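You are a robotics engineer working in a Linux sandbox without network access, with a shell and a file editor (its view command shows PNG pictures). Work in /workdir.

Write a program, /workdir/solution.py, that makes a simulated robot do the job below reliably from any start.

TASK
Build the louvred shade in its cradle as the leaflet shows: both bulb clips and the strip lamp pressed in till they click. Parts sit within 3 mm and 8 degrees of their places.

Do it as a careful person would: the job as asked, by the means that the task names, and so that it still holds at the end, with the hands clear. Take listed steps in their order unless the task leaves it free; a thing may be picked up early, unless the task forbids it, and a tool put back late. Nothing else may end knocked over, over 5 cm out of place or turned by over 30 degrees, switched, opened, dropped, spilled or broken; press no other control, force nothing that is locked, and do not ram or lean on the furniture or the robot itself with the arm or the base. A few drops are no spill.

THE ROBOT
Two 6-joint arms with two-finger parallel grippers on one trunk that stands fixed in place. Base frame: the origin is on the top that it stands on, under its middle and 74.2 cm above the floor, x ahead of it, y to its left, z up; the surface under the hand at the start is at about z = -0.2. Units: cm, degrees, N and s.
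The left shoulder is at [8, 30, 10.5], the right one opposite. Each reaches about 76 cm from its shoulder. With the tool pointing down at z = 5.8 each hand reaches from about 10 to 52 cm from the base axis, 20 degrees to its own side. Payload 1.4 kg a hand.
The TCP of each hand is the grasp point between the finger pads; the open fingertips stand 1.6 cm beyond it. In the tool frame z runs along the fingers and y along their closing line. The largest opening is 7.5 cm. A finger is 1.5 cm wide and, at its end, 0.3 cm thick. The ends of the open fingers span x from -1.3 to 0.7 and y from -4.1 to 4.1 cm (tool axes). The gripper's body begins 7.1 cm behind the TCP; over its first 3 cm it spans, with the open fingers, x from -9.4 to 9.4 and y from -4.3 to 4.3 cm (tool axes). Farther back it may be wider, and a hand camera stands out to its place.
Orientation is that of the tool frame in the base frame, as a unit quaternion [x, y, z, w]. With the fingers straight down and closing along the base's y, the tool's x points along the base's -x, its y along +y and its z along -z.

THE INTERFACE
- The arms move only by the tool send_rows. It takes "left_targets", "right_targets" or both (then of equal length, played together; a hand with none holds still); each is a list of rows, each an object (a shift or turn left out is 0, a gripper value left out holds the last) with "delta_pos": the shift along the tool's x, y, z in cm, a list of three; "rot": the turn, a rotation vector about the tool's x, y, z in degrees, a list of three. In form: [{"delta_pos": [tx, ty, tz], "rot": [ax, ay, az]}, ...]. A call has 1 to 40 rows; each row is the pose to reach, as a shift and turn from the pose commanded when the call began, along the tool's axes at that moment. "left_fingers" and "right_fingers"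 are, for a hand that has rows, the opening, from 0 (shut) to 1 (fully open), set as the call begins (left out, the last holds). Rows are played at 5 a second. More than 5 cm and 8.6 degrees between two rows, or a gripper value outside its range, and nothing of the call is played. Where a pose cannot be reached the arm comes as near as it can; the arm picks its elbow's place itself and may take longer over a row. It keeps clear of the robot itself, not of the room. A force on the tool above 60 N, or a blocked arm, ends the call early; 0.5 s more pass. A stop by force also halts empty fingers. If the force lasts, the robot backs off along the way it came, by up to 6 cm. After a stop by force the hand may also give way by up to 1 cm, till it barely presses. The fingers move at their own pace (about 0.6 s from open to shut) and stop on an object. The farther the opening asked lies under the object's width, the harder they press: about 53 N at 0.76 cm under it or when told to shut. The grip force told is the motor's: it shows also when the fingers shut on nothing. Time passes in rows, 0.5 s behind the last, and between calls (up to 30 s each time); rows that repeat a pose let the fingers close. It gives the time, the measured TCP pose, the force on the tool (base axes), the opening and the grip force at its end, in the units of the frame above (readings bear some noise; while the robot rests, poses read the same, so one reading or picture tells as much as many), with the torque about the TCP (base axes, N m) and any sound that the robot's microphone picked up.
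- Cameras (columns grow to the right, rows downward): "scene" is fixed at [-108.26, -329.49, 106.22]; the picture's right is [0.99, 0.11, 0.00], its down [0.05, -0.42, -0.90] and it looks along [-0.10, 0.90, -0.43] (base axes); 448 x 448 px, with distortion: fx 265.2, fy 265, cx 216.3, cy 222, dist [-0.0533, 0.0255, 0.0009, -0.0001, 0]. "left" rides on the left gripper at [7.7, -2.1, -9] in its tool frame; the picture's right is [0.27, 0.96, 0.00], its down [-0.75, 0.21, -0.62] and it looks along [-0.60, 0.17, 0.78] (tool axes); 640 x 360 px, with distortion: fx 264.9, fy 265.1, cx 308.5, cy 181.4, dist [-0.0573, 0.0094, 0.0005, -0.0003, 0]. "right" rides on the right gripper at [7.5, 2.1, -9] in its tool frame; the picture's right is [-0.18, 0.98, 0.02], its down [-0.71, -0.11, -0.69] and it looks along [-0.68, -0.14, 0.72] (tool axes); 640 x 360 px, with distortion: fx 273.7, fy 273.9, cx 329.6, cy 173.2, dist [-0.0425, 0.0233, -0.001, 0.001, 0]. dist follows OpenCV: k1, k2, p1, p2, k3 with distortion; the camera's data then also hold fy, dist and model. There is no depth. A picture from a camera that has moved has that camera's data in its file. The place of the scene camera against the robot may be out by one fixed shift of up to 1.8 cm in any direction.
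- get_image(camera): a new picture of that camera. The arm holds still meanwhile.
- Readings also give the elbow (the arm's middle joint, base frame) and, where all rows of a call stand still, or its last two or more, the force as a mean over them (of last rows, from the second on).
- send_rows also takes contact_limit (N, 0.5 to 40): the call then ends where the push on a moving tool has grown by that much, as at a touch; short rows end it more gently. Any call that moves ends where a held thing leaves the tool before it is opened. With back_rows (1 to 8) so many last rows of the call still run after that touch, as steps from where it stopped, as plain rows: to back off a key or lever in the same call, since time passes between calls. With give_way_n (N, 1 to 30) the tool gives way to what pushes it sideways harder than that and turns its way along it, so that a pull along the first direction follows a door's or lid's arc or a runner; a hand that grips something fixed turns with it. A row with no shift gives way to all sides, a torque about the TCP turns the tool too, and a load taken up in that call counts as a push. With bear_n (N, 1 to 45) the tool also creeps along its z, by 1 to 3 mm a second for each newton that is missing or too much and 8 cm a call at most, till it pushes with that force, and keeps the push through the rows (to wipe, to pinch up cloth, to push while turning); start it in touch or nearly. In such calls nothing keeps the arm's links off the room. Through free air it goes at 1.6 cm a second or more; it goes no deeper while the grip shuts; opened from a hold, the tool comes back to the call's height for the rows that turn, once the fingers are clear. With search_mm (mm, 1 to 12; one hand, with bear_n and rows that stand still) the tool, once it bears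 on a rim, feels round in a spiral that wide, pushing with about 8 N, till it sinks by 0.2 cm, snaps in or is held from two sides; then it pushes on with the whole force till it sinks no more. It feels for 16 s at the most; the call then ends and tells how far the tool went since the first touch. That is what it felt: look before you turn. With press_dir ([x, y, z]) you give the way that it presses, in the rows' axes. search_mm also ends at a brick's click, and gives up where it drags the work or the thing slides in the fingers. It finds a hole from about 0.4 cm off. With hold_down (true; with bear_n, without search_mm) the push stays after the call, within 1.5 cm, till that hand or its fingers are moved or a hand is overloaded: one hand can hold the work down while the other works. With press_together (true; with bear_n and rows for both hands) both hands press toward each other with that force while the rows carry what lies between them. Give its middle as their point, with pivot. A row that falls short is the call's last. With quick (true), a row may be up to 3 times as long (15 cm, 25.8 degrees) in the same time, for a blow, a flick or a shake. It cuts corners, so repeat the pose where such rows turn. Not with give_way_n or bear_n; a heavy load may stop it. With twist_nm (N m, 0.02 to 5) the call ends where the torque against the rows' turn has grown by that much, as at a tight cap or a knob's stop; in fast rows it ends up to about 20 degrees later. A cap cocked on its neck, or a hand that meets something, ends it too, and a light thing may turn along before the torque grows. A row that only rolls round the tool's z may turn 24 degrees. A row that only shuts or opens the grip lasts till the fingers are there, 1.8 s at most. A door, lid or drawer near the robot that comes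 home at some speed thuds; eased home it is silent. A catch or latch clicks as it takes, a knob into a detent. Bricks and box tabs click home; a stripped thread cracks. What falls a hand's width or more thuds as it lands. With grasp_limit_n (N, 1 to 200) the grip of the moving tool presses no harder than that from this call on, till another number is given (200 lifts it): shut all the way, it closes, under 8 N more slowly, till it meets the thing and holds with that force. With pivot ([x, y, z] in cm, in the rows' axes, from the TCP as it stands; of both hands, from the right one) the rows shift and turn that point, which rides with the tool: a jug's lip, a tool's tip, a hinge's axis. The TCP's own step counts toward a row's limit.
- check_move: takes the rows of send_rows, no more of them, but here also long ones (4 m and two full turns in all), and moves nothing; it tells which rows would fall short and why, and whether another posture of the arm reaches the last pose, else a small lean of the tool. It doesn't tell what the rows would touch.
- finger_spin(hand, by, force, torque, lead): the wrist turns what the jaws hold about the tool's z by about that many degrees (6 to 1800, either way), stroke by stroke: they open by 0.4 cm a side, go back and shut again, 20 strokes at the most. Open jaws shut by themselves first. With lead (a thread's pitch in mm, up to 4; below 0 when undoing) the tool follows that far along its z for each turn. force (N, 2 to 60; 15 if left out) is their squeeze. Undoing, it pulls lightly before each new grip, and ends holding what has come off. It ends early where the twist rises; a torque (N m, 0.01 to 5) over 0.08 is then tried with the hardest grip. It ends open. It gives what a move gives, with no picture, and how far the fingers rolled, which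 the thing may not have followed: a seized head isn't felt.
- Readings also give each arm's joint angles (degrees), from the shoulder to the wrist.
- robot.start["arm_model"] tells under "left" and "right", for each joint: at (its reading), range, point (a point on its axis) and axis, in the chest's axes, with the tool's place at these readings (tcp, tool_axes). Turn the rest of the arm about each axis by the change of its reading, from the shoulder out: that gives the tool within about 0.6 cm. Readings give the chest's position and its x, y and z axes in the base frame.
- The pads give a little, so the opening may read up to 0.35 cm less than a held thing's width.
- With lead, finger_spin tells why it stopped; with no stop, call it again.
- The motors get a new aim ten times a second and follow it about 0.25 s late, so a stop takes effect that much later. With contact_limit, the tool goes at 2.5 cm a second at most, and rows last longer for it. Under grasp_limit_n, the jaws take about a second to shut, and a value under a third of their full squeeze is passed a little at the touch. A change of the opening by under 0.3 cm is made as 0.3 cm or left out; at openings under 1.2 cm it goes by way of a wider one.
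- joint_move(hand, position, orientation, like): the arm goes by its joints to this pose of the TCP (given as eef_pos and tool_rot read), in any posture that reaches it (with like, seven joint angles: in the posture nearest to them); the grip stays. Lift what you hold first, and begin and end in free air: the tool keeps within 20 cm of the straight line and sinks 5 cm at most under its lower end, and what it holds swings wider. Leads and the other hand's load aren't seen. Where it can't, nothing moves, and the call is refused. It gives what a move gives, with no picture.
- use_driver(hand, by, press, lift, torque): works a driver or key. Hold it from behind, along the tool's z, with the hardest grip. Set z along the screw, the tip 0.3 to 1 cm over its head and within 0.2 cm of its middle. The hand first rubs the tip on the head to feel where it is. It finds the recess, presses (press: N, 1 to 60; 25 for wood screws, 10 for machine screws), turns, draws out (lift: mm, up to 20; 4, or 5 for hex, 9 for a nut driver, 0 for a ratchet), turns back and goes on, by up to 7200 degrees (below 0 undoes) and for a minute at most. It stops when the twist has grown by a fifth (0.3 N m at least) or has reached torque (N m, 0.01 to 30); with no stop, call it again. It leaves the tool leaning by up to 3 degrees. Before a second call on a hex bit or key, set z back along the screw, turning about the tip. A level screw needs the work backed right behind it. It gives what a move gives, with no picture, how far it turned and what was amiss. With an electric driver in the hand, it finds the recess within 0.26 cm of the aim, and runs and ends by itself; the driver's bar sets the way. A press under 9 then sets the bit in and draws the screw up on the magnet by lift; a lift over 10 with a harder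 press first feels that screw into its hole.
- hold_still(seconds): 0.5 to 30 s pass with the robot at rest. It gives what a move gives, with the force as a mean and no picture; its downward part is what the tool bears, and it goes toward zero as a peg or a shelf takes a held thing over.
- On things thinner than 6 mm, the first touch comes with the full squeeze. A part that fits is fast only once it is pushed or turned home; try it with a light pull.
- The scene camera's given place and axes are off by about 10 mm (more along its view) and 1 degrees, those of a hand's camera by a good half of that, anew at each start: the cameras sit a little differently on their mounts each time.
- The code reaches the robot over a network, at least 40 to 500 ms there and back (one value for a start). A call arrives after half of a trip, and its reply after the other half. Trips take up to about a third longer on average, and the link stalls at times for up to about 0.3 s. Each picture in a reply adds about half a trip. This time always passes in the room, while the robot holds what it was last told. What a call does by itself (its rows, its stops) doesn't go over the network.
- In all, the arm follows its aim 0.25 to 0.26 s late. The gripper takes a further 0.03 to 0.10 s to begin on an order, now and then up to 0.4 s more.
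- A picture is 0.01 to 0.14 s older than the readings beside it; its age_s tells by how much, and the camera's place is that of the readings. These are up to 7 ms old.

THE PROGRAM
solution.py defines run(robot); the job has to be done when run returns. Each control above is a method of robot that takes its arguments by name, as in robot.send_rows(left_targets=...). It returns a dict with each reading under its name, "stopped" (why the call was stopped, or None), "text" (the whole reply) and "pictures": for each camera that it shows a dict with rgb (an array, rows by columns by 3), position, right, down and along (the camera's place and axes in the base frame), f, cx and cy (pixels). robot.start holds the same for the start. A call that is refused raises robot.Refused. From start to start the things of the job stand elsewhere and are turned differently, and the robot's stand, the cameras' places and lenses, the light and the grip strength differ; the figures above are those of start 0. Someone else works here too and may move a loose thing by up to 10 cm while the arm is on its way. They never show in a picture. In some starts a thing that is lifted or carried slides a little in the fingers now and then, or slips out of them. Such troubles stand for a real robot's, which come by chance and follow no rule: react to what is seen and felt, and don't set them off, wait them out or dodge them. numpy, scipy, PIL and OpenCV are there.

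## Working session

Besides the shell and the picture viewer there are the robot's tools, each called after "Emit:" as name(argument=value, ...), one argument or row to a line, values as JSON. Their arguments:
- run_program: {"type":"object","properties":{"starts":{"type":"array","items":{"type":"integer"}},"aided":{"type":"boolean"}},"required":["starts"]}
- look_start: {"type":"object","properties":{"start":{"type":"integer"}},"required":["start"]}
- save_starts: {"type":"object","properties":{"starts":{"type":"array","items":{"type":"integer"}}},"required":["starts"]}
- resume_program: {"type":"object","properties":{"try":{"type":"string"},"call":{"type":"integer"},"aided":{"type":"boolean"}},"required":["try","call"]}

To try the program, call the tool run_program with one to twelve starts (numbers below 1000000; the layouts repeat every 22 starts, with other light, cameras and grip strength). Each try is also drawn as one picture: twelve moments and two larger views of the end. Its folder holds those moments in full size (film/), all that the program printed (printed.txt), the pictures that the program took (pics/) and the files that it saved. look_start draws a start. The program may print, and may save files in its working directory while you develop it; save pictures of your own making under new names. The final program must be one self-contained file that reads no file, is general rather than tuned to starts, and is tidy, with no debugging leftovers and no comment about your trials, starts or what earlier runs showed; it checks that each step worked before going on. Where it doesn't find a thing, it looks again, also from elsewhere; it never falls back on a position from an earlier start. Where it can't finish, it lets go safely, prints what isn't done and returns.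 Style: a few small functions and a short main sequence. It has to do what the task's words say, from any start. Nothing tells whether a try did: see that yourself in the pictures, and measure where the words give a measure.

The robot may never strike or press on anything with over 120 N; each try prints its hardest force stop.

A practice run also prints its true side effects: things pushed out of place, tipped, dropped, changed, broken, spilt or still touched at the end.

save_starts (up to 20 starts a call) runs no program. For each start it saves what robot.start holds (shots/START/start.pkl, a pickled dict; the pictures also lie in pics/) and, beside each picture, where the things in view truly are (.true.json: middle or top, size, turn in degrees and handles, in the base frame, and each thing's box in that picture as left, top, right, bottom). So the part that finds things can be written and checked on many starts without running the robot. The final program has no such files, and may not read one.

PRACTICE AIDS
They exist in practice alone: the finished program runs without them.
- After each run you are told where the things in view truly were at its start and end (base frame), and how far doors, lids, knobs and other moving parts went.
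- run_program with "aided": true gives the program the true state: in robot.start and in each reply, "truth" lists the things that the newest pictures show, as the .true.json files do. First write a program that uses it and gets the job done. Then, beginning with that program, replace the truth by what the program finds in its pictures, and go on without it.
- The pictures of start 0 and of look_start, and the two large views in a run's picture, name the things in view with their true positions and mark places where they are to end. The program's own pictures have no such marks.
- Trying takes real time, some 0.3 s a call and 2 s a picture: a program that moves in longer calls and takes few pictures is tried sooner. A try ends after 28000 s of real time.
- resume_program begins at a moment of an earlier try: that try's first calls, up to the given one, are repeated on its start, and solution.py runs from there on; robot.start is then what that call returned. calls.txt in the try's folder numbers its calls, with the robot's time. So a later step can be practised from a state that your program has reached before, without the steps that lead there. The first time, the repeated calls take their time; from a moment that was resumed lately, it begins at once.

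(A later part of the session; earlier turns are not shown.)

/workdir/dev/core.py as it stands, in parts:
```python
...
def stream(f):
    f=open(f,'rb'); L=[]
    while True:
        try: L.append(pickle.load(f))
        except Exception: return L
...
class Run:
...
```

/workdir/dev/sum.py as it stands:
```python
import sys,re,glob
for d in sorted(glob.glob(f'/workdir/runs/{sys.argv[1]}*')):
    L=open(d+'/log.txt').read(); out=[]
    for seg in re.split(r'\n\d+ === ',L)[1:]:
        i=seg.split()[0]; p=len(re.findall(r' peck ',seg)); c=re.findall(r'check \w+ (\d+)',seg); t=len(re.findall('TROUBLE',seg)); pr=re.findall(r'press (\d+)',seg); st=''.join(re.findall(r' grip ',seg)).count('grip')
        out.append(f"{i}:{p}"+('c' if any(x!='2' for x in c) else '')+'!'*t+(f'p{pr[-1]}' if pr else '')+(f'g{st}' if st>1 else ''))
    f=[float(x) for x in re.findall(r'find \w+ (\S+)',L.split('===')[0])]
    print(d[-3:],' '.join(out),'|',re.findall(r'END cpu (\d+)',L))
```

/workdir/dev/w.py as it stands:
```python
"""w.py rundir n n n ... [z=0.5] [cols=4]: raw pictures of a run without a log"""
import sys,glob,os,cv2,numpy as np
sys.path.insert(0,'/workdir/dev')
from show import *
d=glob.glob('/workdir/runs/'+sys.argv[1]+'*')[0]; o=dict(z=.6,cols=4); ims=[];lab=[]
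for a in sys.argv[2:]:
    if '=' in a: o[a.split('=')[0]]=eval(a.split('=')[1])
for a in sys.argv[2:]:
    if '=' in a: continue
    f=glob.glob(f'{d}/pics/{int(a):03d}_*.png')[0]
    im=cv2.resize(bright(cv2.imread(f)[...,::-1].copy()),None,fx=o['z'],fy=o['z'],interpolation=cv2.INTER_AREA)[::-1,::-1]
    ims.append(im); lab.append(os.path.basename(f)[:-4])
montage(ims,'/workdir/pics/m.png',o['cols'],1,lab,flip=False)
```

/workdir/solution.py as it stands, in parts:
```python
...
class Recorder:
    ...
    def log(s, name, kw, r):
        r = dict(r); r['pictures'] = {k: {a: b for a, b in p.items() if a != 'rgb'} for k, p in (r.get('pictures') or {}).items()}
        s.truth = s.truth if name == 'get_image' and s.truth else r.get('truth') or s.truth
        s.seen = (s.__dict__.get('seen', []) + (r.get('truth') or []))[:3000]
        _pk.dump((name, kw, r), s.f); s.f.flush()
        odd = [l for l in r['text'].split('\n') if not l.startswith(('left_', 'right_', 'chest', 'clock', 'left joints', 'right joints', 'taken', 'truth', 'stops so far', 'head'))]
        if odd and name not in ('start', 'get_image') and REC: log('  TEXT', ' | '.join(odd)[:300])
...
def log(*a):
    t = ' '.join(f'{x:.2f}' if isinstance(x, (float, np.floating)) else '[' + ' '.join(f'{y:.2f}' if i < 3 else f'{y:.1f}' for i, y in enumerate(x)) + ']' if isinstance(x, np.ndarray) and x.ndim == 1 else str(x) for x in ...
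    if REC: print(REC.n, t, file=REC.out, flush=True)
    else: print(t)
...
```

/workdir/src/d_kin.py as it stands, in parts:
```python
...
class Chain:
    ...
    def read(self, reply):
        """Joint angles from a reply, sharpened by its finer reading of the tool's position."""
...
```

Emit:
run_program(
  starts=[205,198,207,227,249],
  aided=true,
)

```text
start 205: the program ran to its end; ended at 1235 s after 594 calls; force stops 0; side effects: none; picture: runs/046_start205/film.png
truly, at the start (base frame, cm): slotted trough middle [33.5, 23.7, 2.3], turned -52.0 degrees; brass louvre middle [33.3, -30.3, 1.4], turned -2.0 degrees; brass louvre middle [36.3, -30.4, 1.4], turned -2.0 degrees; brass louvre middle [39.2, -30.5, 1.4], turned -2.0 degrees; brass louvre middle [41.9, -30.6, 1.4], turned -2.0 degrees; brass louvre middle [44.9, -30.6, 1.4], turned -2.0 degrees; brass louvre middle [47.6, -30.7, 1.4], turned -2.0 degrees; walnut end cheek middle [30.6, -30.3, 3.1], turned -2.0 degrees; walnut end cheek middle [50.5, -30.8, 3.1], turned -2.0 degrees; bulb clip middle [45.9, -19.4, 0.5], turned 55.0 degrees; strip lamp middle [49.3, -3.8, 1.7], turned -92.0 degrees; dimmer packet middle [30.8, -42.3, 1.1], turned -40.0 degrees; white spares box inner wall middle [31.0, -54.9, -0.2], turned to 0.0 degrees (shut 90.0, open 0.0); white spares box wall top middle [30.7, -57.6, -0.2], turned to 0.0 degrees (shut 90.0, open 0.0); white spares box left front ear middle [43.5, -61.1, -0.2], turned to -0.0 degrees (shut 90.0, open 0.0); white spares box front wall middle [30.5, -60.3, -0.2], turned to -0.0 degrees (shut 90.0, open 0.0)
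truly, at the end (base frame, cm): slotted trough middle [37.6, -6.5, 3.4], turned -92.0 degrees; reflector strip middle [37.7, -6.6, 1.7], turned -92.0 degrees; brass louvre middle [37.7, -5.1, 5.8], turned 88.0 degrees; brass louvre middle [37.6, -8.1, 5.8], turned 88.0 degrees; brass louvre middle [37.7, -2.0, 5.8], turned 88.0 degrees; brass louvre middle [37.6, -11.1, 5.8], turned 88.0 degrees; brass louvre middle [37.4, -14.1, 5.8], turned 88.0 degrees; brass louvre middle [37.9, 1.0, 5.8], turned 88.0 degrees; walnut end cheek middle [38.0, 5.9, 4.3], turned -92.0 degrees; walnut end cheek middle [37.3, -19.0, 4.3], turned 89.0 degrees; bulb clip middle [38.0, 3.9, 2.6], turned 88.0 degrees; bulb clip middle [37.3, -17.0, 2.6], turned 87.0 degrees; strip lamp middle [37.6, -6.5, 3.1], turned -92.0 degrees; dimmer packet middle [30.8, -42.3, 1.1], turned -40.0 degrees; white spares box inner wall middle [31.0, -54.9, -0.2], turned to 0.0 degrees (shut 90.0, open 0.0); white spares box wall top middle [30.7, -57.6, -0.2], turned to 0.0 degrees (shut 90.0, open 0.0)
truly, parts that move: white spares box inner wall turns from 90 (shut) to 0 (open) degrees: 0 at the start, 0 to 0 on the way, 0 at the end; white spares box wall top turns from 90 (shut) to 0 (open) degrees: 0 at the start, 0 to 0 on the way, 0 at the end; white spares box left front ear turns from 90 (shut) to 0 (open) degrees: -0 at the start, -0 to -0 on the way, -0 at the end; white spares box front wall turns from 90 (shut) to 0 (open) degrees: -0 at the start, -0 to -0 on the way, -0 at the end; white spares box right side turns from 90 (shut) to 0 (open) degrees: 0 at the start, 0 to 0 on the way, 0 at the end; white spares box right front ear turns from 90 (shut) to 0 (open) degrees: -0 at the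 start, -0 to -0 on the way, -0 at the end; white spares box left side turns from 90 (shut) to 0 (open) degrees: 0 at the start, 0 to 0 on the way, 0 at the end
The shade is built.

start 198: the program ran to its end; ended at 1057 s after 542 calls; force stops 0; side effects: none; picture: runs/046_start198/film.png
truly, at the start (base frame, cm): slotted trough middle [27.1, 20.4, 2.5], turned 53.0 degrees; reflector strip middle [19.5, -10.9, 0.4], turned 101.0 degrees; brass louvre middle [34.6, -26.3, 1.6], turned 5.0 degrees; brass louvre middle [37.6, -26.0, 1.6], turned 5.0 degrees; brass louvre middle [40.6, -25.8, 1.6], turned 5.0 degrees; brass louvre middle [43.5, -25.5, 1.6], turned 5.0 degrees; brass louvre middle [46.4, -25.3, 1.6], turned 5.0 degrees; brass louvre middle [49.2, -25.1, 1.6], turned 5.0 degrees; walnut end cheek middle [31.7, -26.5, 3.4], turned 5.0 degrees; walnut end cheek middle [52.2, -24.8, 3.4], turned 5.0 degrees; bulb clip middle [39.5, -36.1, 0.6], turned 39.0 degrees; strip lamp middle [47.8, 1.9, 1.9], turned -85.0 degrees; dimmer packet middle [29.0, -39.8, 1.1], turned -47.0 degrees; white spares box inner wall middle [41.5, -52.7, -0.1], turned to 0.0 degrees (shut 90.0, open 0.0); white spares box wall top middle [40.6, -55.2, -0.1], turned to 0.0 degrees (shut 90.0, open 0.0); white spares box right front ear middle [27.6, -52.9, -0.1], turned to -0.0 degrees (shut 90.0, open 0.0)
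truly, at the end (base frame, cm): slotted trough middle [36.5, -1.9, 3.7], turned -85.0 degrees; reflector strip middle [36.4, -1.9, 1.9], turned 95.0 degrees; brass louvre middle [36.6, -3.5, 6.2], turned -85.0 degrees; brass louvre middle [36.9, -6.7, 6.2], turned 95.0 degrees; brass louvre middle [37.1, -9.7, 6.2], turned 95.0 degrees; brass louvre middle [36.0, 2.7, 6.2], turned 95.0 degrees; brass louvre middle [36.3, -0.4, 6.2], turned 95.0 degrees; brass louvre middle [35.8, 5.8, 6.2], turned 95.0 degrees; walnut end cheek middle [35.4, 10.9, 4.5], turned -85.0 degrees; walnut end cheek middle [37.5, -14.7, 4.5], turned 95.0 degrees; bulb clip middle [35.6, 8.8, 2.8], turned -85.0 degrees; bulb clip middle [37.4, -12.7, 2.8], turned 95.0 degrees; strip lamp middle [36.5, -1.9, 3.3], turned -85.0 degrees; dimmer packet middle [29.0, -39.8, 1.1], turned -47.0 degrees; white spares box right front ear middle [27.6, -52.9, -0.1], turned to -0.0 degrees (shut 90.0, open 0.0); white spares box inner wall middle [41.5, -52.7, -0.1], turned to 0.0 degrees (shut 90.0, open 0.0)
truly, parts that move: white spares box inner wall turns from 90 (shut) to 0 (open) degrees: 0 at the start, 0 to 0 on the way, 0 at the end; white spares box wall top turns from 90 (shut) to 0 (open) degrees: 0 at the start, 0 to 0 on the way, 0 at the end; white spares box right front ear turns from 90 (shut) to 0 (open) degrees: -0 at the start, -0 to -0 on the way, -0 at the end; white spares box right side turns from 90 (shut) to 0 (open) degrees: 0 at the start, 0 to 0 on the way, 0 at the end; white spares box front wall turns from 90 (shut) to 0 (open) degrees: -0 at the start, -0 to -0 on the way, -0 at the end; white spares box back wall turns from 90 (shut) to 0 (open) degrees: -0 at the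 start, -0 to -0 on the way, -0 at the end; white spares box right back ear turns from 90 (shut) to 0 (open) degrees: 0 at the start, 0 to 0 on the way, 0 at the end; white spares box left front ear turns from 90 (shut) to 0 (open) degrees: -0 at the start, -0 to -0 on the way, -0 at the end
clip: the arm fell short
The shade is built.

start 207: the program ran to its end; ended at 1226 s after 618 calls; force stops 0; side effects: none; picture: runs/046_start207/film.png
truly, at the start (base frame, cm): slotted trough middle [27.3, 28.7, 2.1], turned -175.0 degrees; reflector strip middle [14.0, 5.4, -0.1], turned -82.0 degrees; brass louvre middle [34.7, -28.0, 1.1], turned 4.0 degrees; brass louvre middle [37.8, -27.8, 1.1], turned 4.0 degrees; brass louvre middle [40.7, -27.7, 1.1], turned 4.0 degrees; brass louvre middle [44.0, -27.4, 1.1], turned 4.0 degrees; brass louvre middle [46.9, -27.3, 1.1], turned 4.0 degrees; walnut end cheek middle [28.5, -28.5, 3.0], turned 4.0 degrees; walnut end cheek middle [50.1, -27.0, 3.0], turned 4.0 degrees; strip lamp middle [45.4, -0.3, 1.5], turned -86.0 degrees; dimmer packet middle [34.9, -43.6, 0.5], turned -2.0 degrees; white spares box inner wall middle [38.5, -53.6, -0.6], turned to 0.0 degrees (shut 90.0, open 0.0); white spares box wall top middle [38.1, -56.3, -0.6], turned to 0.0 degrees (shut 90.0, open 0.0); white spares box front wall middle [37.7, -58.9, -0.6], turned to -0.0 degrees (shut 90.0, open 0.0); leaflet middle [59.0, 0.9, 12.5], turned -85.0 degrees; white spares box left front ear middle [50.6, -60.6, -0.6], turned to -0.0 degrees (shut 90.0, open 0.0)
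truly, at the end (base frame, cm): slotted trough middle [34.2, -4.1, 3.3], turned 94.0 degrees; reflector strip middle [34.2, -4.2, 1.5], turned -86.0 degrees; brass louvre middle [34.5, -9.1, 6.0], turned 94.0 degrees; brass louvre middle [34.2, -5.7, 6.0], turned 94.0 degrees; brass louvre middle [34.7, -12.4, 6.0], turned 94.0 degrees; brass louvre middle [34.1, -2.4, 6.0], turned 94.0 degrees; brass louvre middle [33.6, 4.1, 6.0], turned 94.0 degrees; brass louvre middle [33.8, 0.8, 6.0], turned 94.0 degrees; walnut end cheek middle [35.1, -17.6, 4.3], turned 94.0 degrees; walnut end cheek middle [33.3, 9.3, 4.3], turned 94.0 degrees; bulb clip middle [33.5, 7.2, 2.4], turned 94.0 degrees; strip lamp middle [34.2, -4.1, 3.0], turned -86.0 degrees; dimmer packet middle [34.9, -43.6, 0.5], turned -2.0 degrees; white spares box right front ear middle [24.9, -56.8, -0.6], turned to -0.0 degrees (shut 90.0, open 0.0); white spares box inner wall middle [38.5, -53.6, -0.6], turned to 0.0 degrees (shut 90.0, open 0.0); white spares box wall top middle [38.1, -56.3, -0.6], turned to 0.0 degrees (shut 90.0, open 0.0)
truly, parts that move: white spares box inner wall turns from 90 (shut) to 0 (open) degrees: 0 at the start, 0 to 0 on the way, 0 at the end; white spares box wall top turns from 90 (shut) to 0 (open) degrees: 0 at the start, 0 to 0 on the way, 0 at the end; white spares box front wall turns from 90 (shut) to 0 (open) degrees: -0 at the start, -0 to -0 on the way, -0 at the end; white spares box left front ear turns from 90 (shut) to 0 (open) degrees: -0 at the start, -0 to -0 on the way, -0 at the end; white spares box right side turns from 90 (shut) to 0 (open) degrees: 0 at the start, 0 to 0 on the way, 0 at the end; white spares box right front ear turns from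 90 (shut) to 0 (open) degrees: -0 at the start, -0 to -0 on the way, -0 at the end; white spares box left side turns from 90 (shut) to 0 (open) degrees: 0 at the start, 0 to 0 on the way, 0 at the end; white spares box back wall turns from 90 (shut) to 0 (open) degrees: -0 at the start, -0 to -0 on the way, -0 at the end
The shade is built.

start 227: the program ran to its end; ended at 1173 s after 592 calls; force stops 0; side effects: none; picture: runs/046_start227/film.png
truly, at the start (base frame, cm): slotted trough middle [33.5, 23.7, 2.3], turned -52.0 degrees; reflector strip middle [19.8, -7.4, 0.3], turned -111.0 degrees; brass louvre middle [33.3, -30.3, 1.4], turned -2.0 degrees; brass louvre middle [36.3, -30.4, 1.4], turned -2.0 degrees; brass louvre middle [39.2, -30.5, 1.4], turned -2.0 degrees; brass louvre middle [41.9, -30.6, 1.4], turned -2.0 degrees; brass louvre middle [44.9, -30.6, 1.4], turned -2.0 degrees; brass louvre middle [47.6, -30.7, 1.4], turned -2.0 degrees; walnut end cheek middle [30.6, -30.3, 3.1], turned -2.0 degrees; walnut end cheek middle [50.5, -30.8, 3.1], turned -2.0 degrees; bulb clip middle [45.9, -19.4, 0.5], turned 55.0 degrees; strip lamp middle [49.3, -3.8, 1.7], turned -92.0 degrees; dimmer packet middle [30.8, -42.3, 1.1], turned -40.0 degrees; white spares box inner wall middle [31.0, -54.9, -0.2], turned to 0.0 degrees (shut 90.0, open 0.0); white spares box wall top middle [30.7, -57.6, -0.2], turned to 0.0 degrees (shut 90.0, open 0.0); white spares box left front ear middle [43.5, -61.1, -0.2], turned to -0.0 degrees (shut 90.0, open 0.0)
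truly, at the end (base frame, cm): slotted trough middle [37.6, -6.5, 3.4], turned -92.0 degrees; brass louvre middle [37.5, -11.1, 5.8], turned 88.0 degrees; brass louvre middle [37.6, -5.0, 5.8], turned 88.0 degrees; brass louvre middle [37.4, -14.1, 5.8], turned 88.0 degrees; brass louvre middle [37.5, -8.0, 5.8], turned 89.0 degrees; brass louvre middle [37.7, -2.0, 5.8], turned 88.0 degrees; brass louvre middle [37.8, 1.0, 5.8], turned 88.0 degrees; walnut end cheek middle [38.0, 5.9, 4.3], turned -91.0 degrees; walnut end cheek middle [37.3, -19.0, 4.3], turned 89.0 degrees; dimmer packet middle [30.8, -42.3, 1.1], turned -40.0 degrees; white spares box inner wall middle [31.0, -54.9, -0.2], turned to 0.0 degrees (shut 90.0, open 0.0); white spares box wall top middle [30.7, -57.6, -0.2], turned to 0.0 degrees (shut 90.0, open 0.0); white spares box front wall middle [30.5, -60.3, -0.2], turned to -0.0 degrees (shut 90.0, open 0.0); white spares box left front ear middle [43.5, -61.1, -0.2], turned to -0.0 degrees (shut 90.0, open 0.0); white spares box right side middle [16.8, -68.2, -0.2], turned to 0.0 degrees (shut 90.0, open 0.0); white spares box middle [29.8, -69.3, -0.2], turned 175.0 degrees
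truly, parts that move: white spares box inner wall turns from 90 (shut) to 0 (open) degrees: 0 at the start, 0 to 0 on the way, 0 at the end; white spares box wall top turns from 90 (shut) to 0 (open) degrees: 0 at the start, 0 to 0 on the way, 0 at the end; white spares box left front ear turns from 90 (shut) to 0 (open) degrees: -0 at the start, -0 to -0 on the way, -0 at the end; white spares box front wall turns from 90 (shut) to 0 (open) degrees: -0 at the start, -0 to -0 on the way, -0 at the end; white spares box right front ear turns from 90 (shut) to 0 (open) degrees: -0 at the start, -0 to -0 on the way, -0 at the end; white spares box right side turns from 90 (shut) to 0 (open) degrees: 0 at the start, 0 to 0 on the way, 0 at the end; white spares box left side turns from 90 (shut) to 0 (open) degrees: 0 at the start, 0 to 0 on the way, 0 at the end; white spares box back wall turns from 90 (shut) to 0 (open) degrees: -0 at the start, -0 to -0 on the way, -0 at the end
louvre: stopped in row 5 (right hand): the held thing left the tool; the commanded pose is now the measured one
The shade is built.

start 249: the program ran to its end; ended at 957 s after 523 calls; force stops 0; side effects: none; picture: runs/046_start249/film.png
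truly, at the start (base frame, cm): slotted trough middle [33.5, 23.7, 2.3], turned -52.0 degrees; reflector strip middle [19.8, -7.4, 0.3], turned -111.0 degrees; brass louvre middle [33.3, -30.3, 1.4], turned -2.0 degrees; brass louvre middle [36.3, -30.4, 1.4], turned -2.0 degrees; brass louvre middle [39.2, -30.5, 1.4], turned -2.0 degrees; brass louvre middle [41.9, -30.6, 1.4], turned -2.0 degrees; brass louvre middle [44.9, -30.6, 1.4], turned -2.0 degrees; brass louvre middle [47.6, -30.7, 1.4], turned -2.0 degrees; walnut end cheek middle [30.6, -30.3, 3.1], turned -2.0 degrees; walnut end cheek middle [50.5, -30.8, 3.1], turned -2.0 degrees; bulb clip middle [45.9, -19.4, 0.5], turned 55.0 degrees; strip lamp middle [49.3, -3.8, 1.7], turned -92.0 degrees; dimmer packet middle [30.8, -42.3, 1.1], turned -40.0 degrees; white spares box inner wall middle [31.0, -54.9, -0.2], turned to 0.0 degrees (shut 90.0, open 0.0); white spares box wall top middle [30.7, -57.6, -0.2], turned to 0.0 degrees (shut 90.0, open 0.0); white spares box left front ear middle [43.5, -61.1, -0.2], turned to -0.0 degrees (shut 90.0, open 0.0)
truly, at the end (base frame, cm): slotted trough middle [37.6, -6.5, 3.4], turned -91.0 degrees; reflector strip middle [37.6, -6.6, 1.7], turned -91.0 degrees; brass louvre middle [37.6, -11.1, 5.8], turned 89.0 degrees; brass louvre middle [37.6, -5.0, 5.8], turned -91.0 degrees; brass louvre middle [37.4, -14.2, 5.8], turned 89.0 degrees; brass louvre middle [37.6, -8.1, 5.8], turned 89.0 degrees; brass louvre middle [37.6, -2.0, 5.8], turned 89.0 degrees; brass louvre middle [37.7, 1.1, 5.8], turned 89.0 degrees; walnut end cheek middle [37.9, 5.9, 4.3], turned -91.0 degrees; walnut end cheek middle [37.3, -19.0, 4.3], turned 89.0 degrees;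 bulb clip middle [37.9, 3.9, 2.6], turned 89.0 degrees; strip lamp middle [37.6, -6.5, 3.1], turned -91.0 degrees; dimmer packet middle [30.8, -42.3, 1.1], turned -40.0 degrees; white spares box inner wall middle [31.0, -54.9, -0.2], turned to 0.0 degrees (shut 90.0, open 0.0); white spares box wall top middle [30.7, -57.6, -0.2], turned to 0.0 degrees (shut 90.0, open 0.0); white spares box front wall middle [30.5, -60.3, -0.2], turned to -0.0 degrees (shut 90.0, open 0.0)
truly, parts that move: white spares box inner wall turns from 90 (shut) to 0 (open) degrees: 0 at the start, 0 to 0 on the way, 0 at the end; white spares box wall top turns from 90 (shut) to 0 (open) degrees: 0 at the start, 0 to 0 on the way, 0 at the end; white spares box left front ear turns from 90 (shut) to 0 (open) degrees: -0 at the start, -0 to -0 on the way, -0 at the end; white spares box front wall turns from 90 (shut) to 0 (open) degrees: -0 at the start, -0 to -0 on the way, -0 at the end; white spares box right front ear turns from 90 (shut) to 0 (open) degrees: -0 at the start, -0 to -0 on the way, -0 at the end; white spares box right side turns from 90 (shut) to 0 (open) degrees: 0 at the start, 0 to 0 on the way, 0 at the end; white spares box left side turns from 90 (shut) to 0 (open) degrees: 0 at the start, 0 to 0 on the way, 0 at the end
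The shade is built.
```

```bash
cd /workdir && cp bak/solution_043.py solution.py; python dev/sum.py 046 | cut -c1-220; grep -h 'cradle\|check' runs/046_start205/log.txt | cut -c1-130; grep -n '=== [67]' runs/046_start205/log.txt
```

```text
198 0:2 1:1 2:1p24g2 3:1!p32g3 4:1p24 5:1 6:1 7:1 8:1 9:3 10:1 11:1 12:2c | ['117']
205 0:1 1:1 2:1p16g2 3:1p24g3 4:1p16 5:2c 6:6 7:1 8:1 9:1 10:1 11:1c 12:1c | ['147']
207 0:1 1:1 2:1p16g3 3:1p16g3 4:1p40 5:1 6:1c 7:2 8:1c 9:1c 10:1c 11:1c 12:3c | ['115']
227 0:1 1:1 2:1p8g2 3:1p16g3 4:1p24 5:1 6:2 7:1 8:2 9:1 10:0! 11:1 12:1 10:1cg3 | ['135']
249 0:1 1:1 2:1p16g2 3:1p16g3 4:1p40 5:1c 6:1 7:1 8:1 9:1c 10:1 11:2 12:1c | ['124']
66 find cradle 0.57 0.27 [38.32 -6.29 1.16]
66 cradle [38.31 -6.30 -0.00 -0.0 0.0 -91.5] 0.95 [-12.84 14.84 0.00 0.0 -0.0 0.0]
93 check trough 2 [0.34 0.24] [0.07 -0.04 0.06] T[37.7, -6.4, 3.4] -91.0 0
119 check reflector 2 [0.59 0.38] [-0.02 0.13 0.02] T(0.00 0.01 0.04 y0 t0)
277 check cheek 2 [0.49 0.35] [-0.04 0.01 -0.13] T(-0.06 -0.05 0.05 y1 t0)
288 check cheek 4 [0.64 0.45] [-0.02 -0.00 0.01] T(-0.06 -0.06 0.04 y1 t0)
394 check cheek 2 [0.32 0.18] [-0.02 0.03 -0.01] T(-0.05 0.01 0.12 y0 t0)
422 check louvre 2 [0.42 0.21] [-0.07 -0.03 0.05] T(-0.00 -0.04 -0.01 y0 t0)
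450 check louvre 2 [0.51 0.35] [0.04 0.09 0.06] T(0.06 0.07 -0.01 y0 t5)
485 check louvre 2 [0.48 0.33] [-0.00 0.02 0.04] T(0.13 -0.04 -0.01 y0 t4)
511 check louvre 2 [0.44 0.29] [-0.04 0.02 0.06] T(-0.11 -0.06 -0.02 y0 t0)
535 check louvre 2 [0.42 0.29] [-0.16 0.12 0.07] T(-0.05 0.01 -0.03 y0 t0)
546 check louvre 4 [0.44 0.31] [-0.04 0.08 0.10] T(-0.05 -0.00 -0.02 y0 t0)
574 check louvre 2 [0.44 0.30] [-0.19 -0.13 -0.16] T(-0.09 -0.11 -0.03 y0 t0)
583 check louvre 4 [0.37 0.24] [0.01 -0.11 -0.10] T(-0.09 -0.11 -0.05 y0 t0)
593 check louvre 4 [0.36 0.25] [0.01 -0.05 0.03] T(-0.09 -0.07 -0.03 y0 t0)
593 check louvre 4 [0.42 0.27] [-0.02 0.08 0.04] T(-0.05 0.05 -0.03 y0 t0)
593 check louvre 4 [0.44 0.31] [-0.01 -0.06 0.02] T(-0.11 -0.03 -0.02 y0 t0)
593 check louvre 4 [0.46 0.32] [-0.00 -0.02 0.02] T(-0.07 -0.01 -0.01 y0 t0)
593 check louvre 4 [0.46 0.32] [0.02 -0.05 0.03] T(-0.03 -0.09 -0.00 y0 t0)
593 check louvre 4 [0.44 0.30] [0.05 -0.02 0.12] T(0.00 0.02 -0.00 y0 t0)
593 check cheek 4 [0.57 0.40] [0.01 -0.01 0.01] T(-0.05 -0.04 0.05 y0 t0)
593 check cheek 4 [0.51 0.22] [0.09 0.00 -0.04] T(-0.05 -0.03 0.08 y1 t0)
593 check lamp 4 [0.19 0.14] [0.01 0.00 -0.08] T(-0.00 -0.00 0.12 y0 t12)
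593 check clip 4 [0.40 0.24] [0.04 0.00 0.03] T(-0.05 -0.12 0.09 y0 t0)
593 check clip 4 [0.32 0.12] [-0.02 -0.01 0.01] T(-0.05 0.00 0.12 y-1 t0)
593 check reflector 4 [0.46 0.32] [-0.03 -0.04 0.12] T(-0.10 -0.12 0.04 y0 t0)
593 check trough 4 [0.53 0.37] [-0.11 0.02 0.04] T[37.6, -6.5, 3.4] -92.0 0
177:288 === 6 cheek cpu 105
214:394 === 7 louvre cpu 117
```

```bash
cd /workdir && python dev/w.py 043_start205 336 338 343 358 368 379 392 409 427 445 462 466 z=0.8 cols=3
```

```text
(no output)
```

View /workdir/pics/m.png

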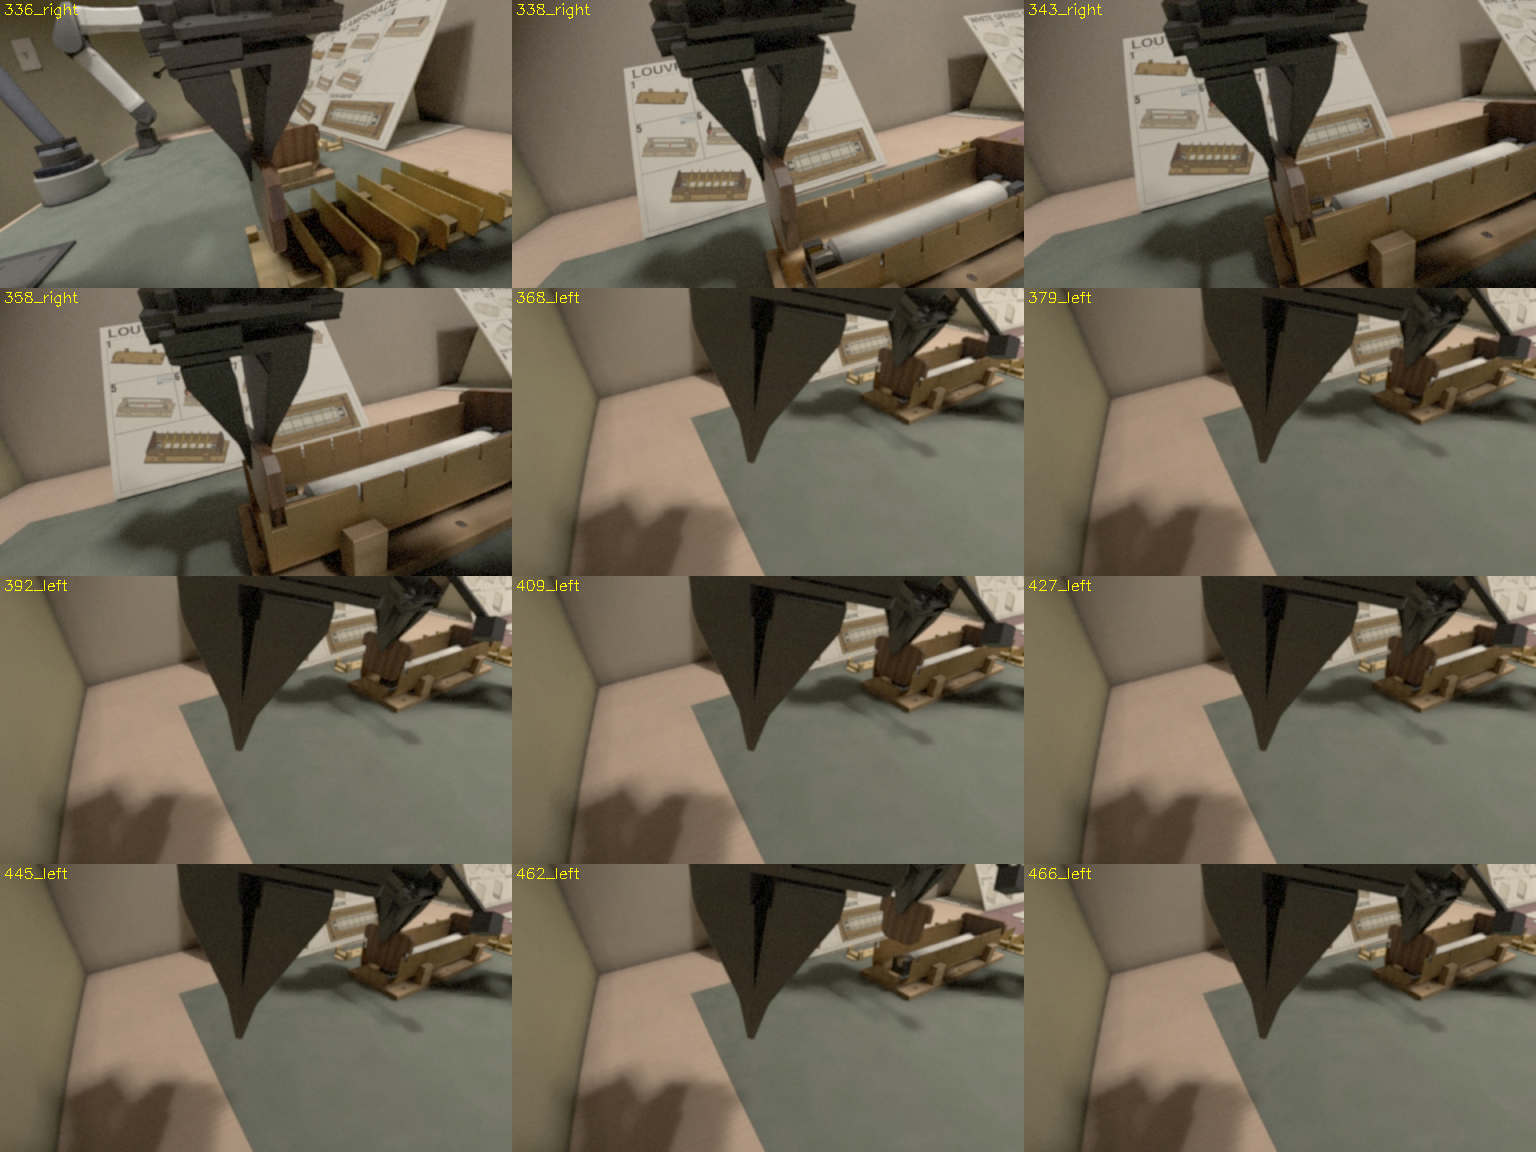

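```bash
cd /workdir && dev/l 046_start205 288 394 TEXT 60; cat dev/v.py
```

```text
288 check cheek 4 [.64 .45] [-.02 0 .01] T(-.06 -.06 .04 y1 t0)
288 === 6 cheek cpu 105
288 plan 0 right 36.68 36.68 2.74 [38.63 6.09 1.42 0 .1 88.3] cpu 105
290   view cheek [.56 .53 .47]
290 seen [-.06 .02 -.01 0 0 0]
292   view cheek [.53 .50 .47]
294 grip [.07 .02 .07 -.1 -.1 .4] .67 .74
295 load .94
296   view cheek [.33 .35 .32] .29
296 in hand [-.07 0 -.04 .1 .7 -.2]
299   view cheek [.39 .39 .36] .33 [.33 .54 .36] [.45 .42 .32]
299 in hand = [.56 .12 6.29 -1.0 -1.2 .8] T(.44 .05 6.29 y1 t2)
303   view cheek [.27 .28 .24] .22 [.34 .50 .43] [.27 .42 .30]
303 in hand [-.02 0 -.01 -.2 -.3 .2] [.08 -.05 2.09 -.5 -.6 0] T(.05 -.06 2.11 y0 t1)
310 lined 7 [.01 -.01 0 -.5 0 .1] 2.07
311 peck [.38 -.01 1.23 .5 -.8 .1] T(.35 -.06 1.21 y0 t1)
315   view cheek [.30 .28 .24] .22 [.33 .53 .43] [.25 .39 .32]
315 in hand = [.04 -.05 2.11 -.1 -.6 -.3] T(.05 -.14 2.10 y0 t1)
325 lined 10 [.04 0 0 -.8 -.4 .1] 2.11
326 peck [.27 .01 1.23 .7 -.3 .4] T(.35 -.13 1.20 y0 t0)
330   view cheek [.27 .26 .22] .21 [.33 .51 .42] [.21 .40 .28]
330 in hand = [-.20 0 1.65 0 .2 0] T(-.16 -.03 1.62 y0 t1)
342 lined 11 [.18 -.10 0 -.8 -.5 0] 1.68
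343 peck [.28 -.02 1.29 .4 -.5 .2] T(.25 -.12 1.23 y0 t0)
347   view cheek [.29 .25 .21] .20 [.33 .53 .43] [.20 .41 .29]
347 in hand = [.12 -.01 1.95 -.2 -.5 .2] T(.05 -.10 1.91 y0 t0)
353 lined 6 [.02 .07 0 -.4 .3 .1] 1.97
354 peck [.14 .16 1.15 .3 -.2 -1.0] T(.05 -.01 1.01 y-1 t0)
358   view cheek [.29 .25 .21] .20 [.31 .51 .43] [.27 .41 .30]
358 in hand = [.06 .01 2.00 0 -.2 -.2] T(.05 -.12 1.99 y0 t0)
370 lined 11 [-.14 -.28 0 1.4 -2.1 -.4] 2.25
371 peck [-.04 -.64 2.23 -3.7 2.1 .5] T(-.03 -.72 1.79 y0 t4)
375   view cheek [.27 .25 .21] .20 [.33 .51 .42] [.24 .40 .30]
375 in hand = [-.04 0 1.81 -.3 -.3 0] T(-.05 .03 1.81 y0 t0)
387 lined 11 [.15 .01 0 -.4 -.7 .1] 1.87
388 peck [.10 .23 .67 .6 .5 .4] T(.05 .03 .61 y0 t1)
389 down [.06 .13 .16 -.1 0 .5] T(-.05 .02 .11 y0 t0)
394 check cheek 2 [.32 .18] [-.02 .03 -.01] T(-.05 .01 .12 y0 t0)
394 === 7 louvre cpu 117
394 plan 0 right 18.00 18.00 2.19 [38.06 -13.93 4.75 -.3 -.2 -92.0] cpu 117
"""v.py run n n n ... [z=1] [cols=3] [raw=1] [crop=x,y,w,h]"""
exec(open('/workdir/dev/core.py').read())
o=dict(z=1,cols=3,raw=0,crop=None); ims=[]; lab=[]
for a in sys.argv[1:]:
    if '=' in a: o[a.split('=')[0]]=eval(a.split('=')[1])
for a in sys.argv[1:]:
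    if '=' in a: continue
    if '_' in a: R=Run(a); continue
    n=int(a); z=o['z']
    if n in R.looks and not o['raw']:
        W,v,b,bs=R.look(n); im=overlay(W,v,[b]+bs,z)
    else: im=cv2.resize(bright(R.pic(n)['rgb']),None,fx=z,fy=z,interpolation=cv2.INTER_CUBIC if z>1 else cv2.INTER_AREA)
    im=im[::-1,::-1]
    if o['crop']: x,y,w,h=[int(c*z) for c in o['crop']]; im=im[y:y+h,x:x+w]
    ims.append(im); lab.append(n)
montage(ims,'/workdir/pics/m.png',o['cols'],1,lab,flip=False)
```

```bash
cd /workdir && cat > dev/t59.py <<'E'
exec(open('/workdir/dev/core.py').read())
R=Run(sys.argv[1]); np.set_printoptions(precision=2,suppress=True,linewidth=200)
for c in stream(R.d+'/ctl.pkl'):
    if int(sys.argv[2])<=c['n']<=int(sys.argv[3]):
        r=R.L[c['n']][2]; A=c['aims']
        print(c['n'],'peak',A[-2]-c['a0'] if len(A)>1 else '','d',c['r']-c['r0'],'lead',A[-1]-c['r'],'F',r[c['side']+'_wrist_force'])
print(c['r'],c['bias'])
E
python dev/t59.py 046_start205 300 326 | sed 's/  */ /g; s/-0\. /0 /g; s/ 0\. / 0 /g'; python dev/v.py 046_start205 302 303 314 z=1.3 cols=2
```

```text
300 peak [-0.44 -4.22 12.9 -9.89 -1.29 -0.07] d [-0.49 -0.29 9.61 -8.09 -0.01 0.6 ] lead [ 0.18 -2.03 0.87 -1.54 0.12 0.38] F [4.8, 6.6, 2.0]
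301 peak [-0.45 1.58 -1.37 1.28 0.11 -0.53] d [-0.12 0.1 -0.1 0.1 0.01 -0.1 ] lead [-0.15 -0.55 -0.39 -0.36 0.23 -0.05] F [-0.7, -0.4, -0.4]
304 peak [ 0 0. 0 -1.13 0 0. ] d [-0.08 0 0. 0 -0.01 0 ] lead [-0.08 -0.55 -0.39 -0.49 0.23 -0.05] F [0.9, 3.2, -0.2]
305 peak [ 0 0. 0 -1.14 -1.44 0 ] d [-0.02 0 0 0 -0.09 0 ] lead [-0.05 -0.55 -0.39 -0.62 -0.03 -0.05] F [0.2, 0.6, 0.2]
306 peak [ 0 0. 0 -1.14 -1.5 0 ] d [ 0.02 0 0 0 -0.01 0 ] lead [-0.07 -0.55 -0.39 -0.75 -0.43 -0.05] F [-0.3, 0.2, -0.4]
307 peak [ 0 0. 0 -1.14 -1.45 0 ] d [-0.02 0 0. 0 -0.09 0 ] lead [-0.06 -0.55 -0.39 -0.88 -0.69 -0.05] F [-0.1, 0.4, -1.0]
308 peak [ 0 0. 0 -1.15 -1.49 0 ] d [-0.01 0.09 -0.1 0.01 -0.2 0 ] lead [-0.05 -0.64 -0.28 -1.02 -0.9 -0.05] F [-0.9, -1.3, -0.6]
309 peak [ 0 0. 0 -1.06 -1.38 0 ] d [-0.07 -0.01 -0.01 0 -0.21 0 ] lead [ 0.02 -0.63 -0.28 -1.07 -0.97 -0.05] F [-0.7, 0.1, -1.3]
310 peak [ 0 0. 0 -1.06 -1.58 0 ] d [ 0.07 -0.08 0.11 -0.09 -0.19 0 ] lead [-0.05 -0.55 -0.39 -1.03 -1.27 -0.05] F [0.0, 0.5, -0.5]
311 peak [0. 3.81 0 0. 0 0. ] d [0 1.18 -0.12 -0.51 -0.4 0 ] lead [-0.05 0.45 -0.28 -0.52 -0.87 -0.05] F [-1.5, -2.0, -1.4]
312 peak [ 0.67 -3.16 -1.71 2.43 3.29 -0.89] d [ 0.13 -1.17 -0.18 0.91 0.89 -0.2 ] lead [ 0.49 -1.53 -1.81 1. 1.53 -0.74] F [1.6, 0.5, -2.9]
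313 peak [-0.76 1.1 1.38 -1.3 -1.35 0.74] d [-0.2 0.19 -0.1 0 0 0.1 ] lead [-0.07 -0.62 -0.32 -0.3 0.18 -0.11] F [-1.0, -0.8, -2.0]
316 peak [ 0 0. 0 -1.17 -1.37 -1.2 ] d [-0.03 -0.09 0.1 -0.21 -0.19 -0.6 ] lead [-0.05 -0.54 -0.42 -0.25 0.1 -0.04] F [1.4, 1.1, -0.3]
317 peak [ 0 0. 0 0. -1.31 0 ] d [0 0.08 -0.11 0.1 0 0 ] lead [-0.05 -0.62 -0.31 -0.35 -0.11 -0.04] F [0.1, 1.2, -0.3]
318 peak [ 0 0. 0 0. -1.35 0 ] d [-0.01 -0.09 0.11 -0.09 -0.1 0.1 ] lead [-0.04 -0.54 -0.43 -0.25 -0.26 -0.14] F [2.5, 4.0, 1.7]
319 peak [ 0 0. 0 -1.07 -1.31 0 ] d [ 0.02 0 0 0.01 -0.01 0 ] lead [-0.06 -0.53 -0.43 -0.3 -0.47 -0.14] F [2.1, 2.3, -0.1]
320 peak [ 0 0. 0 -1.08 -1.25 0 ] d [0 -0.01 -0.01 0.09 -0.1 0 ] lead [-0.05 -0.53 -0.42 -0.45 -0.52 -0.14] F [0.9, 1.8, -1.6]
321 peak [ 0 0. 0 -1.16 -1.17 0 ] d [-0.01 0 0. 0 0 -0.1 ] lead [-0.04 -0.53 -0.42 -0.59 -0.59 -0.04] F [1.9, 2.8, 0.1]
322 peak [ 0 0. 0 -1.17 -1.24 0 ] d [ 0.01 0 0 0 -0.1 0 ] lead [-0.06 -0.53 -0.42 -0.73 -0.63 -0.04] F [0.5, 0.2, -1.2]
323 peak [ 0 0. 0 -1.17 0 0. ] d [-0.02 0 0. 0 0.11 0 ] lead [-0.04 -0.53 -0.42 -0.87 -0.74 -0.04] F [2.2, 3.3, 1.1]
324 peak [ 0 0. 0 -1.17 -1.29 0 ] d [0 0 0 0 -0.1 0.1] lead [-0.04 -0.53 -0.42 -1.02 -0.83 -0.14] F [1.4, 2.4, 0.1]
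325 peak [ 0 0. 0 -1.18 -1.24 0 ] d [ 0.02 0.09 -0.1 0.01 -0.01 0 ] lead [-0.06 -0.61 -0.32 -1.18 -0.96 -0.14] F [-0.3, 0.6, -1.0]
326 peak [0. 3.85 0 0. 0 0. ] d [ 0.01 1.22 -0.09 -0.5 -0.3 0 ] lead [-0.06 0.4 -0.22 -0.68 -0.66 -0.14] F [-4.7, -5.7, -0.9]
[-10.3 -24.9 119. 73. 0.8 -42.4] [ 0.37 0.31 0.47 0.46 0.81 0.73 -0.01 0.2 -0.28 0.35 0.03 0.02 0.16 -0.04 0 ]
```

View /workdir/pics/m.png

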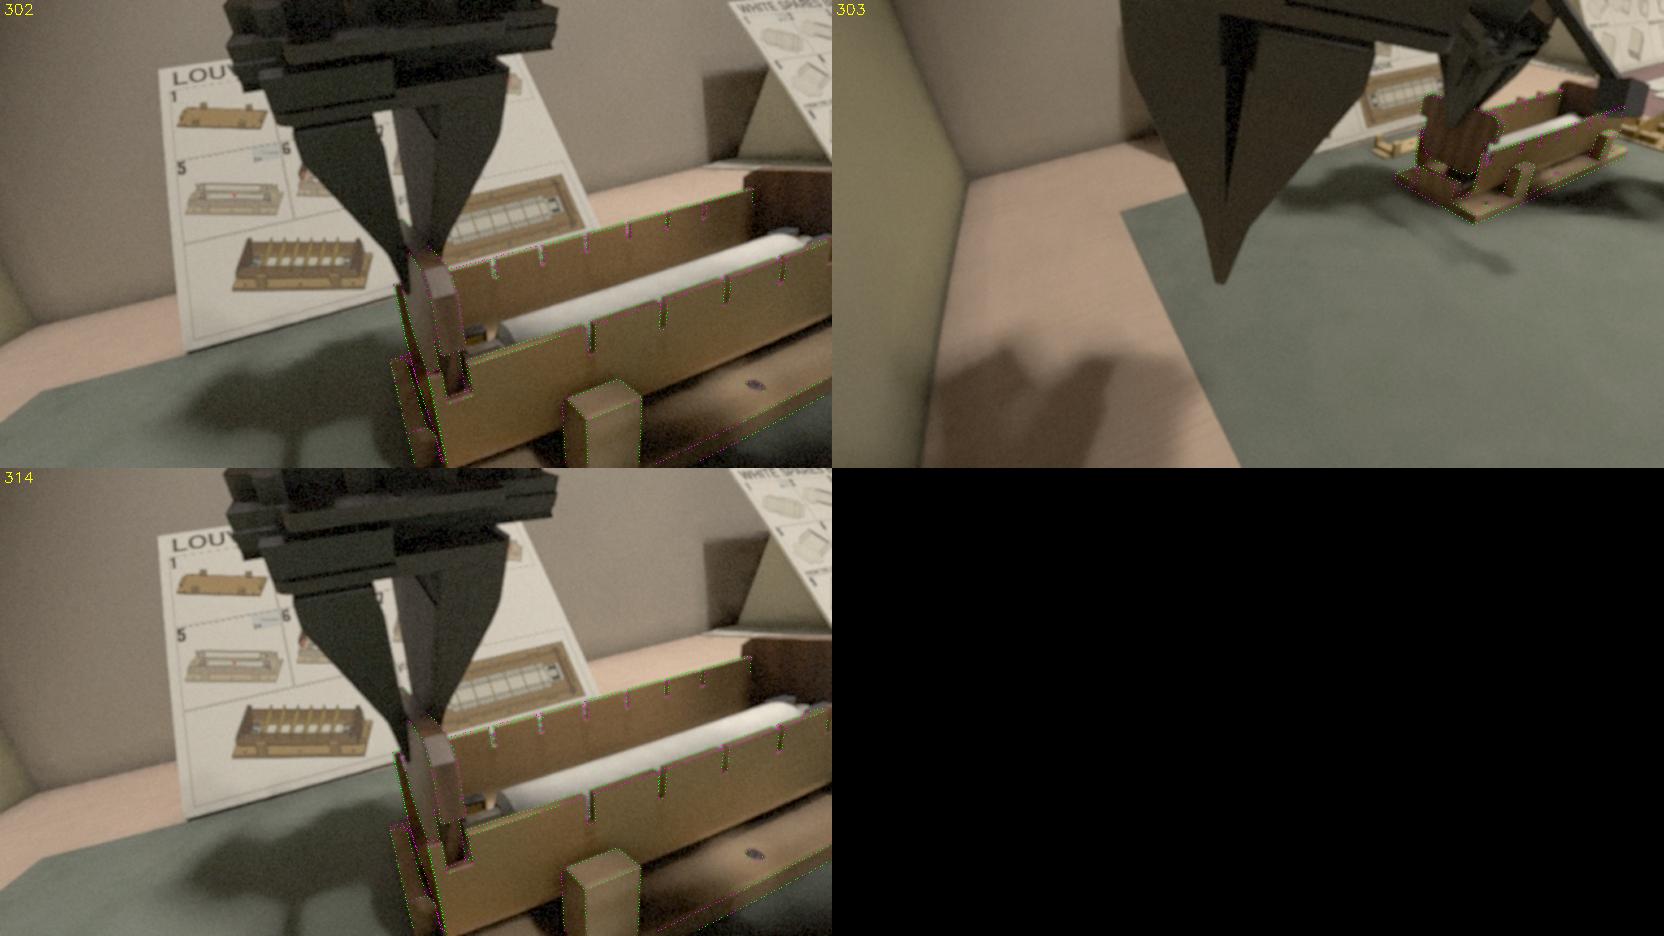

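```bash
cd /workdir && cmp solution.py bak/solution_043.py && cat > dev/t60.py <<'E'
import re,glob,numpy as np,collections,sys,pickle
lo,hi=map(int,sys.argv[1:3])
def stream(f):
    f=open(f,'rb'); L=[]
    while True:
        try: L.append(pickle.load(f))
        except Exception: return L
S=collections.defaultdict(list); Wd=collections.defaultdict(list)
for f in sorted(glob.glob('/workdir/runs/0*_start*/log.txt')):
    r=int(f.split('/')[3][:3])
    if not lo<=r<=hi: continue
    L=[l.split() for l in open(f) if 'TEXT' not in l]
    try: C={c['n']:c for c in stream(f[:-7]+'ctl.pkl')}
    except Exception: continue
    for i,l in enumerate(L[:-2]):
        if len(l)<3: continue
        if l[1]=='===': kind=l[3]
        if l[1]=='lined' and L[i+1][1]=='peck':
            t=int(l[2]); ok=L[i+2][1]=='down'; n=int(l[0]); S[kind,'0-2' if t<3 else '3-5' if t<6 else '6+'].append(ok)
            cs=[C[k] for k in range(n-t+1,n+1) if k in C]
            w=abs(sum(c['aims'][-1]-c['a0']-(c['r']-c['r0']) for c in cs)).max() if cs else 0
            Wd[kind,'<.3' if w<.3 else '<.6' if w<.6 else '>.6'].append(ok)
for D in S,Wd:
    print('; '.join(f'{k[0]} {k[1]}: {sum(v)}/{len(v)}' for k,v in sorted(D.items())))
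E
python dev/t60.py 31 46
```

```text
cheek 0-2: 16/19; cheek 3-5: 41/50; cheek 6+: 36/71; clip 0-2: 28/31; clip 3-5: 42/51; clip 6+: 23/27; lamp 0-2: 34/35; lamp 3-5: 12/12; lamp 6+: 1/1; louvre 0-2: 49/52; louvre 3-5: 95/111; louvre 6+: 137/169; reflector 0-2: 17/18; reflector 3-5: 20/23; reflector 6+: 11/11; trough 0-2: 24/25; trough 3-5: 24/24; trough 6+: 5/5
cheek <.3: 30/40; cheek <.6: 46/56; cheek >.6: 17/44; clip <.3: 60/72; clip <.6: 32/34; clip >.6: 1/3; lamp <.3: 34/34; lamp <.6: 13/14; louvre <.3: 163/196; louvre <.6: 106/118; louvre >.6: 12/18; reflector <.3: 24/26; reflector <.6: 22/24; reflector >.6: 2/2; trough <.3: 7/8; trough <.6: 15/15; trough >.6: 31/31
```

```bash
cd /workdir && cat > dev/t61.py <<'E'
exec(open('/workdir/dev/t60.py').read().split('S=coll')[0])
np.set_printoptions(precision=2,suppress=True,linewidth=170)
D=collections.defaultdict(list); Wd=collections.defaultdict(list); Dp=collections.defaultdict(list)
for f in sorted(glob.glob('/workdir/runs/0*_start*/log.txt')):
    r=int(f.split('/')[3][:3])
    if not lo<=r<=hi: continue
    L=[l.split() for l in open(f) if 'TEXT' not in l]
    try: C={c['n']:c for c in stream(f[:-7]+'ctl.pkl')}
    except Exception: continue
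    for i,l in enumerate(L[:-2]):
        if len(l)<3: continue
        if l[1]=='===': kind=l[3]
        if l[1]=='lined':
            t=int(l[2]); n=int(l[0]); c=C.get(n-t-2)
            if c: D[kind].append(abs(c['r']-c['r0']))
            cs=[C[k] for k in range(n-t+1,n+1) if k in C]
            if cs: Wd[kind].append(abs(sum(c['aims'][-1]-c['a0']-(c['r']-c['r0']) for c in cs)))
for k in D: print(k,len(D[k]),'relax move 90%',np.percentile(D[k],90,0)[3:],'max',np.max(D[k],0)[3:],'windup 90%',np.percentile(Wd[k],90,0)[3:],'max',np.max(Wd[k],0)[3:])
E
python dev/t61.py 31 46
```

```text
trough 54 relax move 90% [0.31 0.37 0.1 ] max [0.71 0.51 0.1 ] windup 90% [1.14 1.22 0.26] max [3.98 1.85 1.23]
cheek 111 relax move 90% [0.2  0.19 0.1 ] max [0.39 0.2  0.1 ] windup 90% [3.4  3.59 0.28] max [7.49 9.29 0.59]
louvre 302 relax move 90% [0.2 0.2 0.1] max [0.39 0.3  0.2 ] windup 90% [0.45 0.31 0.26] max [3.25 1.1  0.49]
reflector 52 relax move 90% [0.2 0.2 0.1] max [0.31 0.21 0.1 ] windup 90% [0.48 0.31 0.31] max [0.64 0.52 0.69]
clip 108 relax move 90% [0.2  0.19 0.1 ] max [0.31 0.21 0.1 ] windup 90% [0.41 0.28 0.25] max [0.81 0.44 0.44]
lamp 48 relax move 90% [0.11 0.19 0.1 ] max [0.21 0.2  0.1 ] windup 90% [0.46 0.3  0.25] max [0.49 0.43 0.37]
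```

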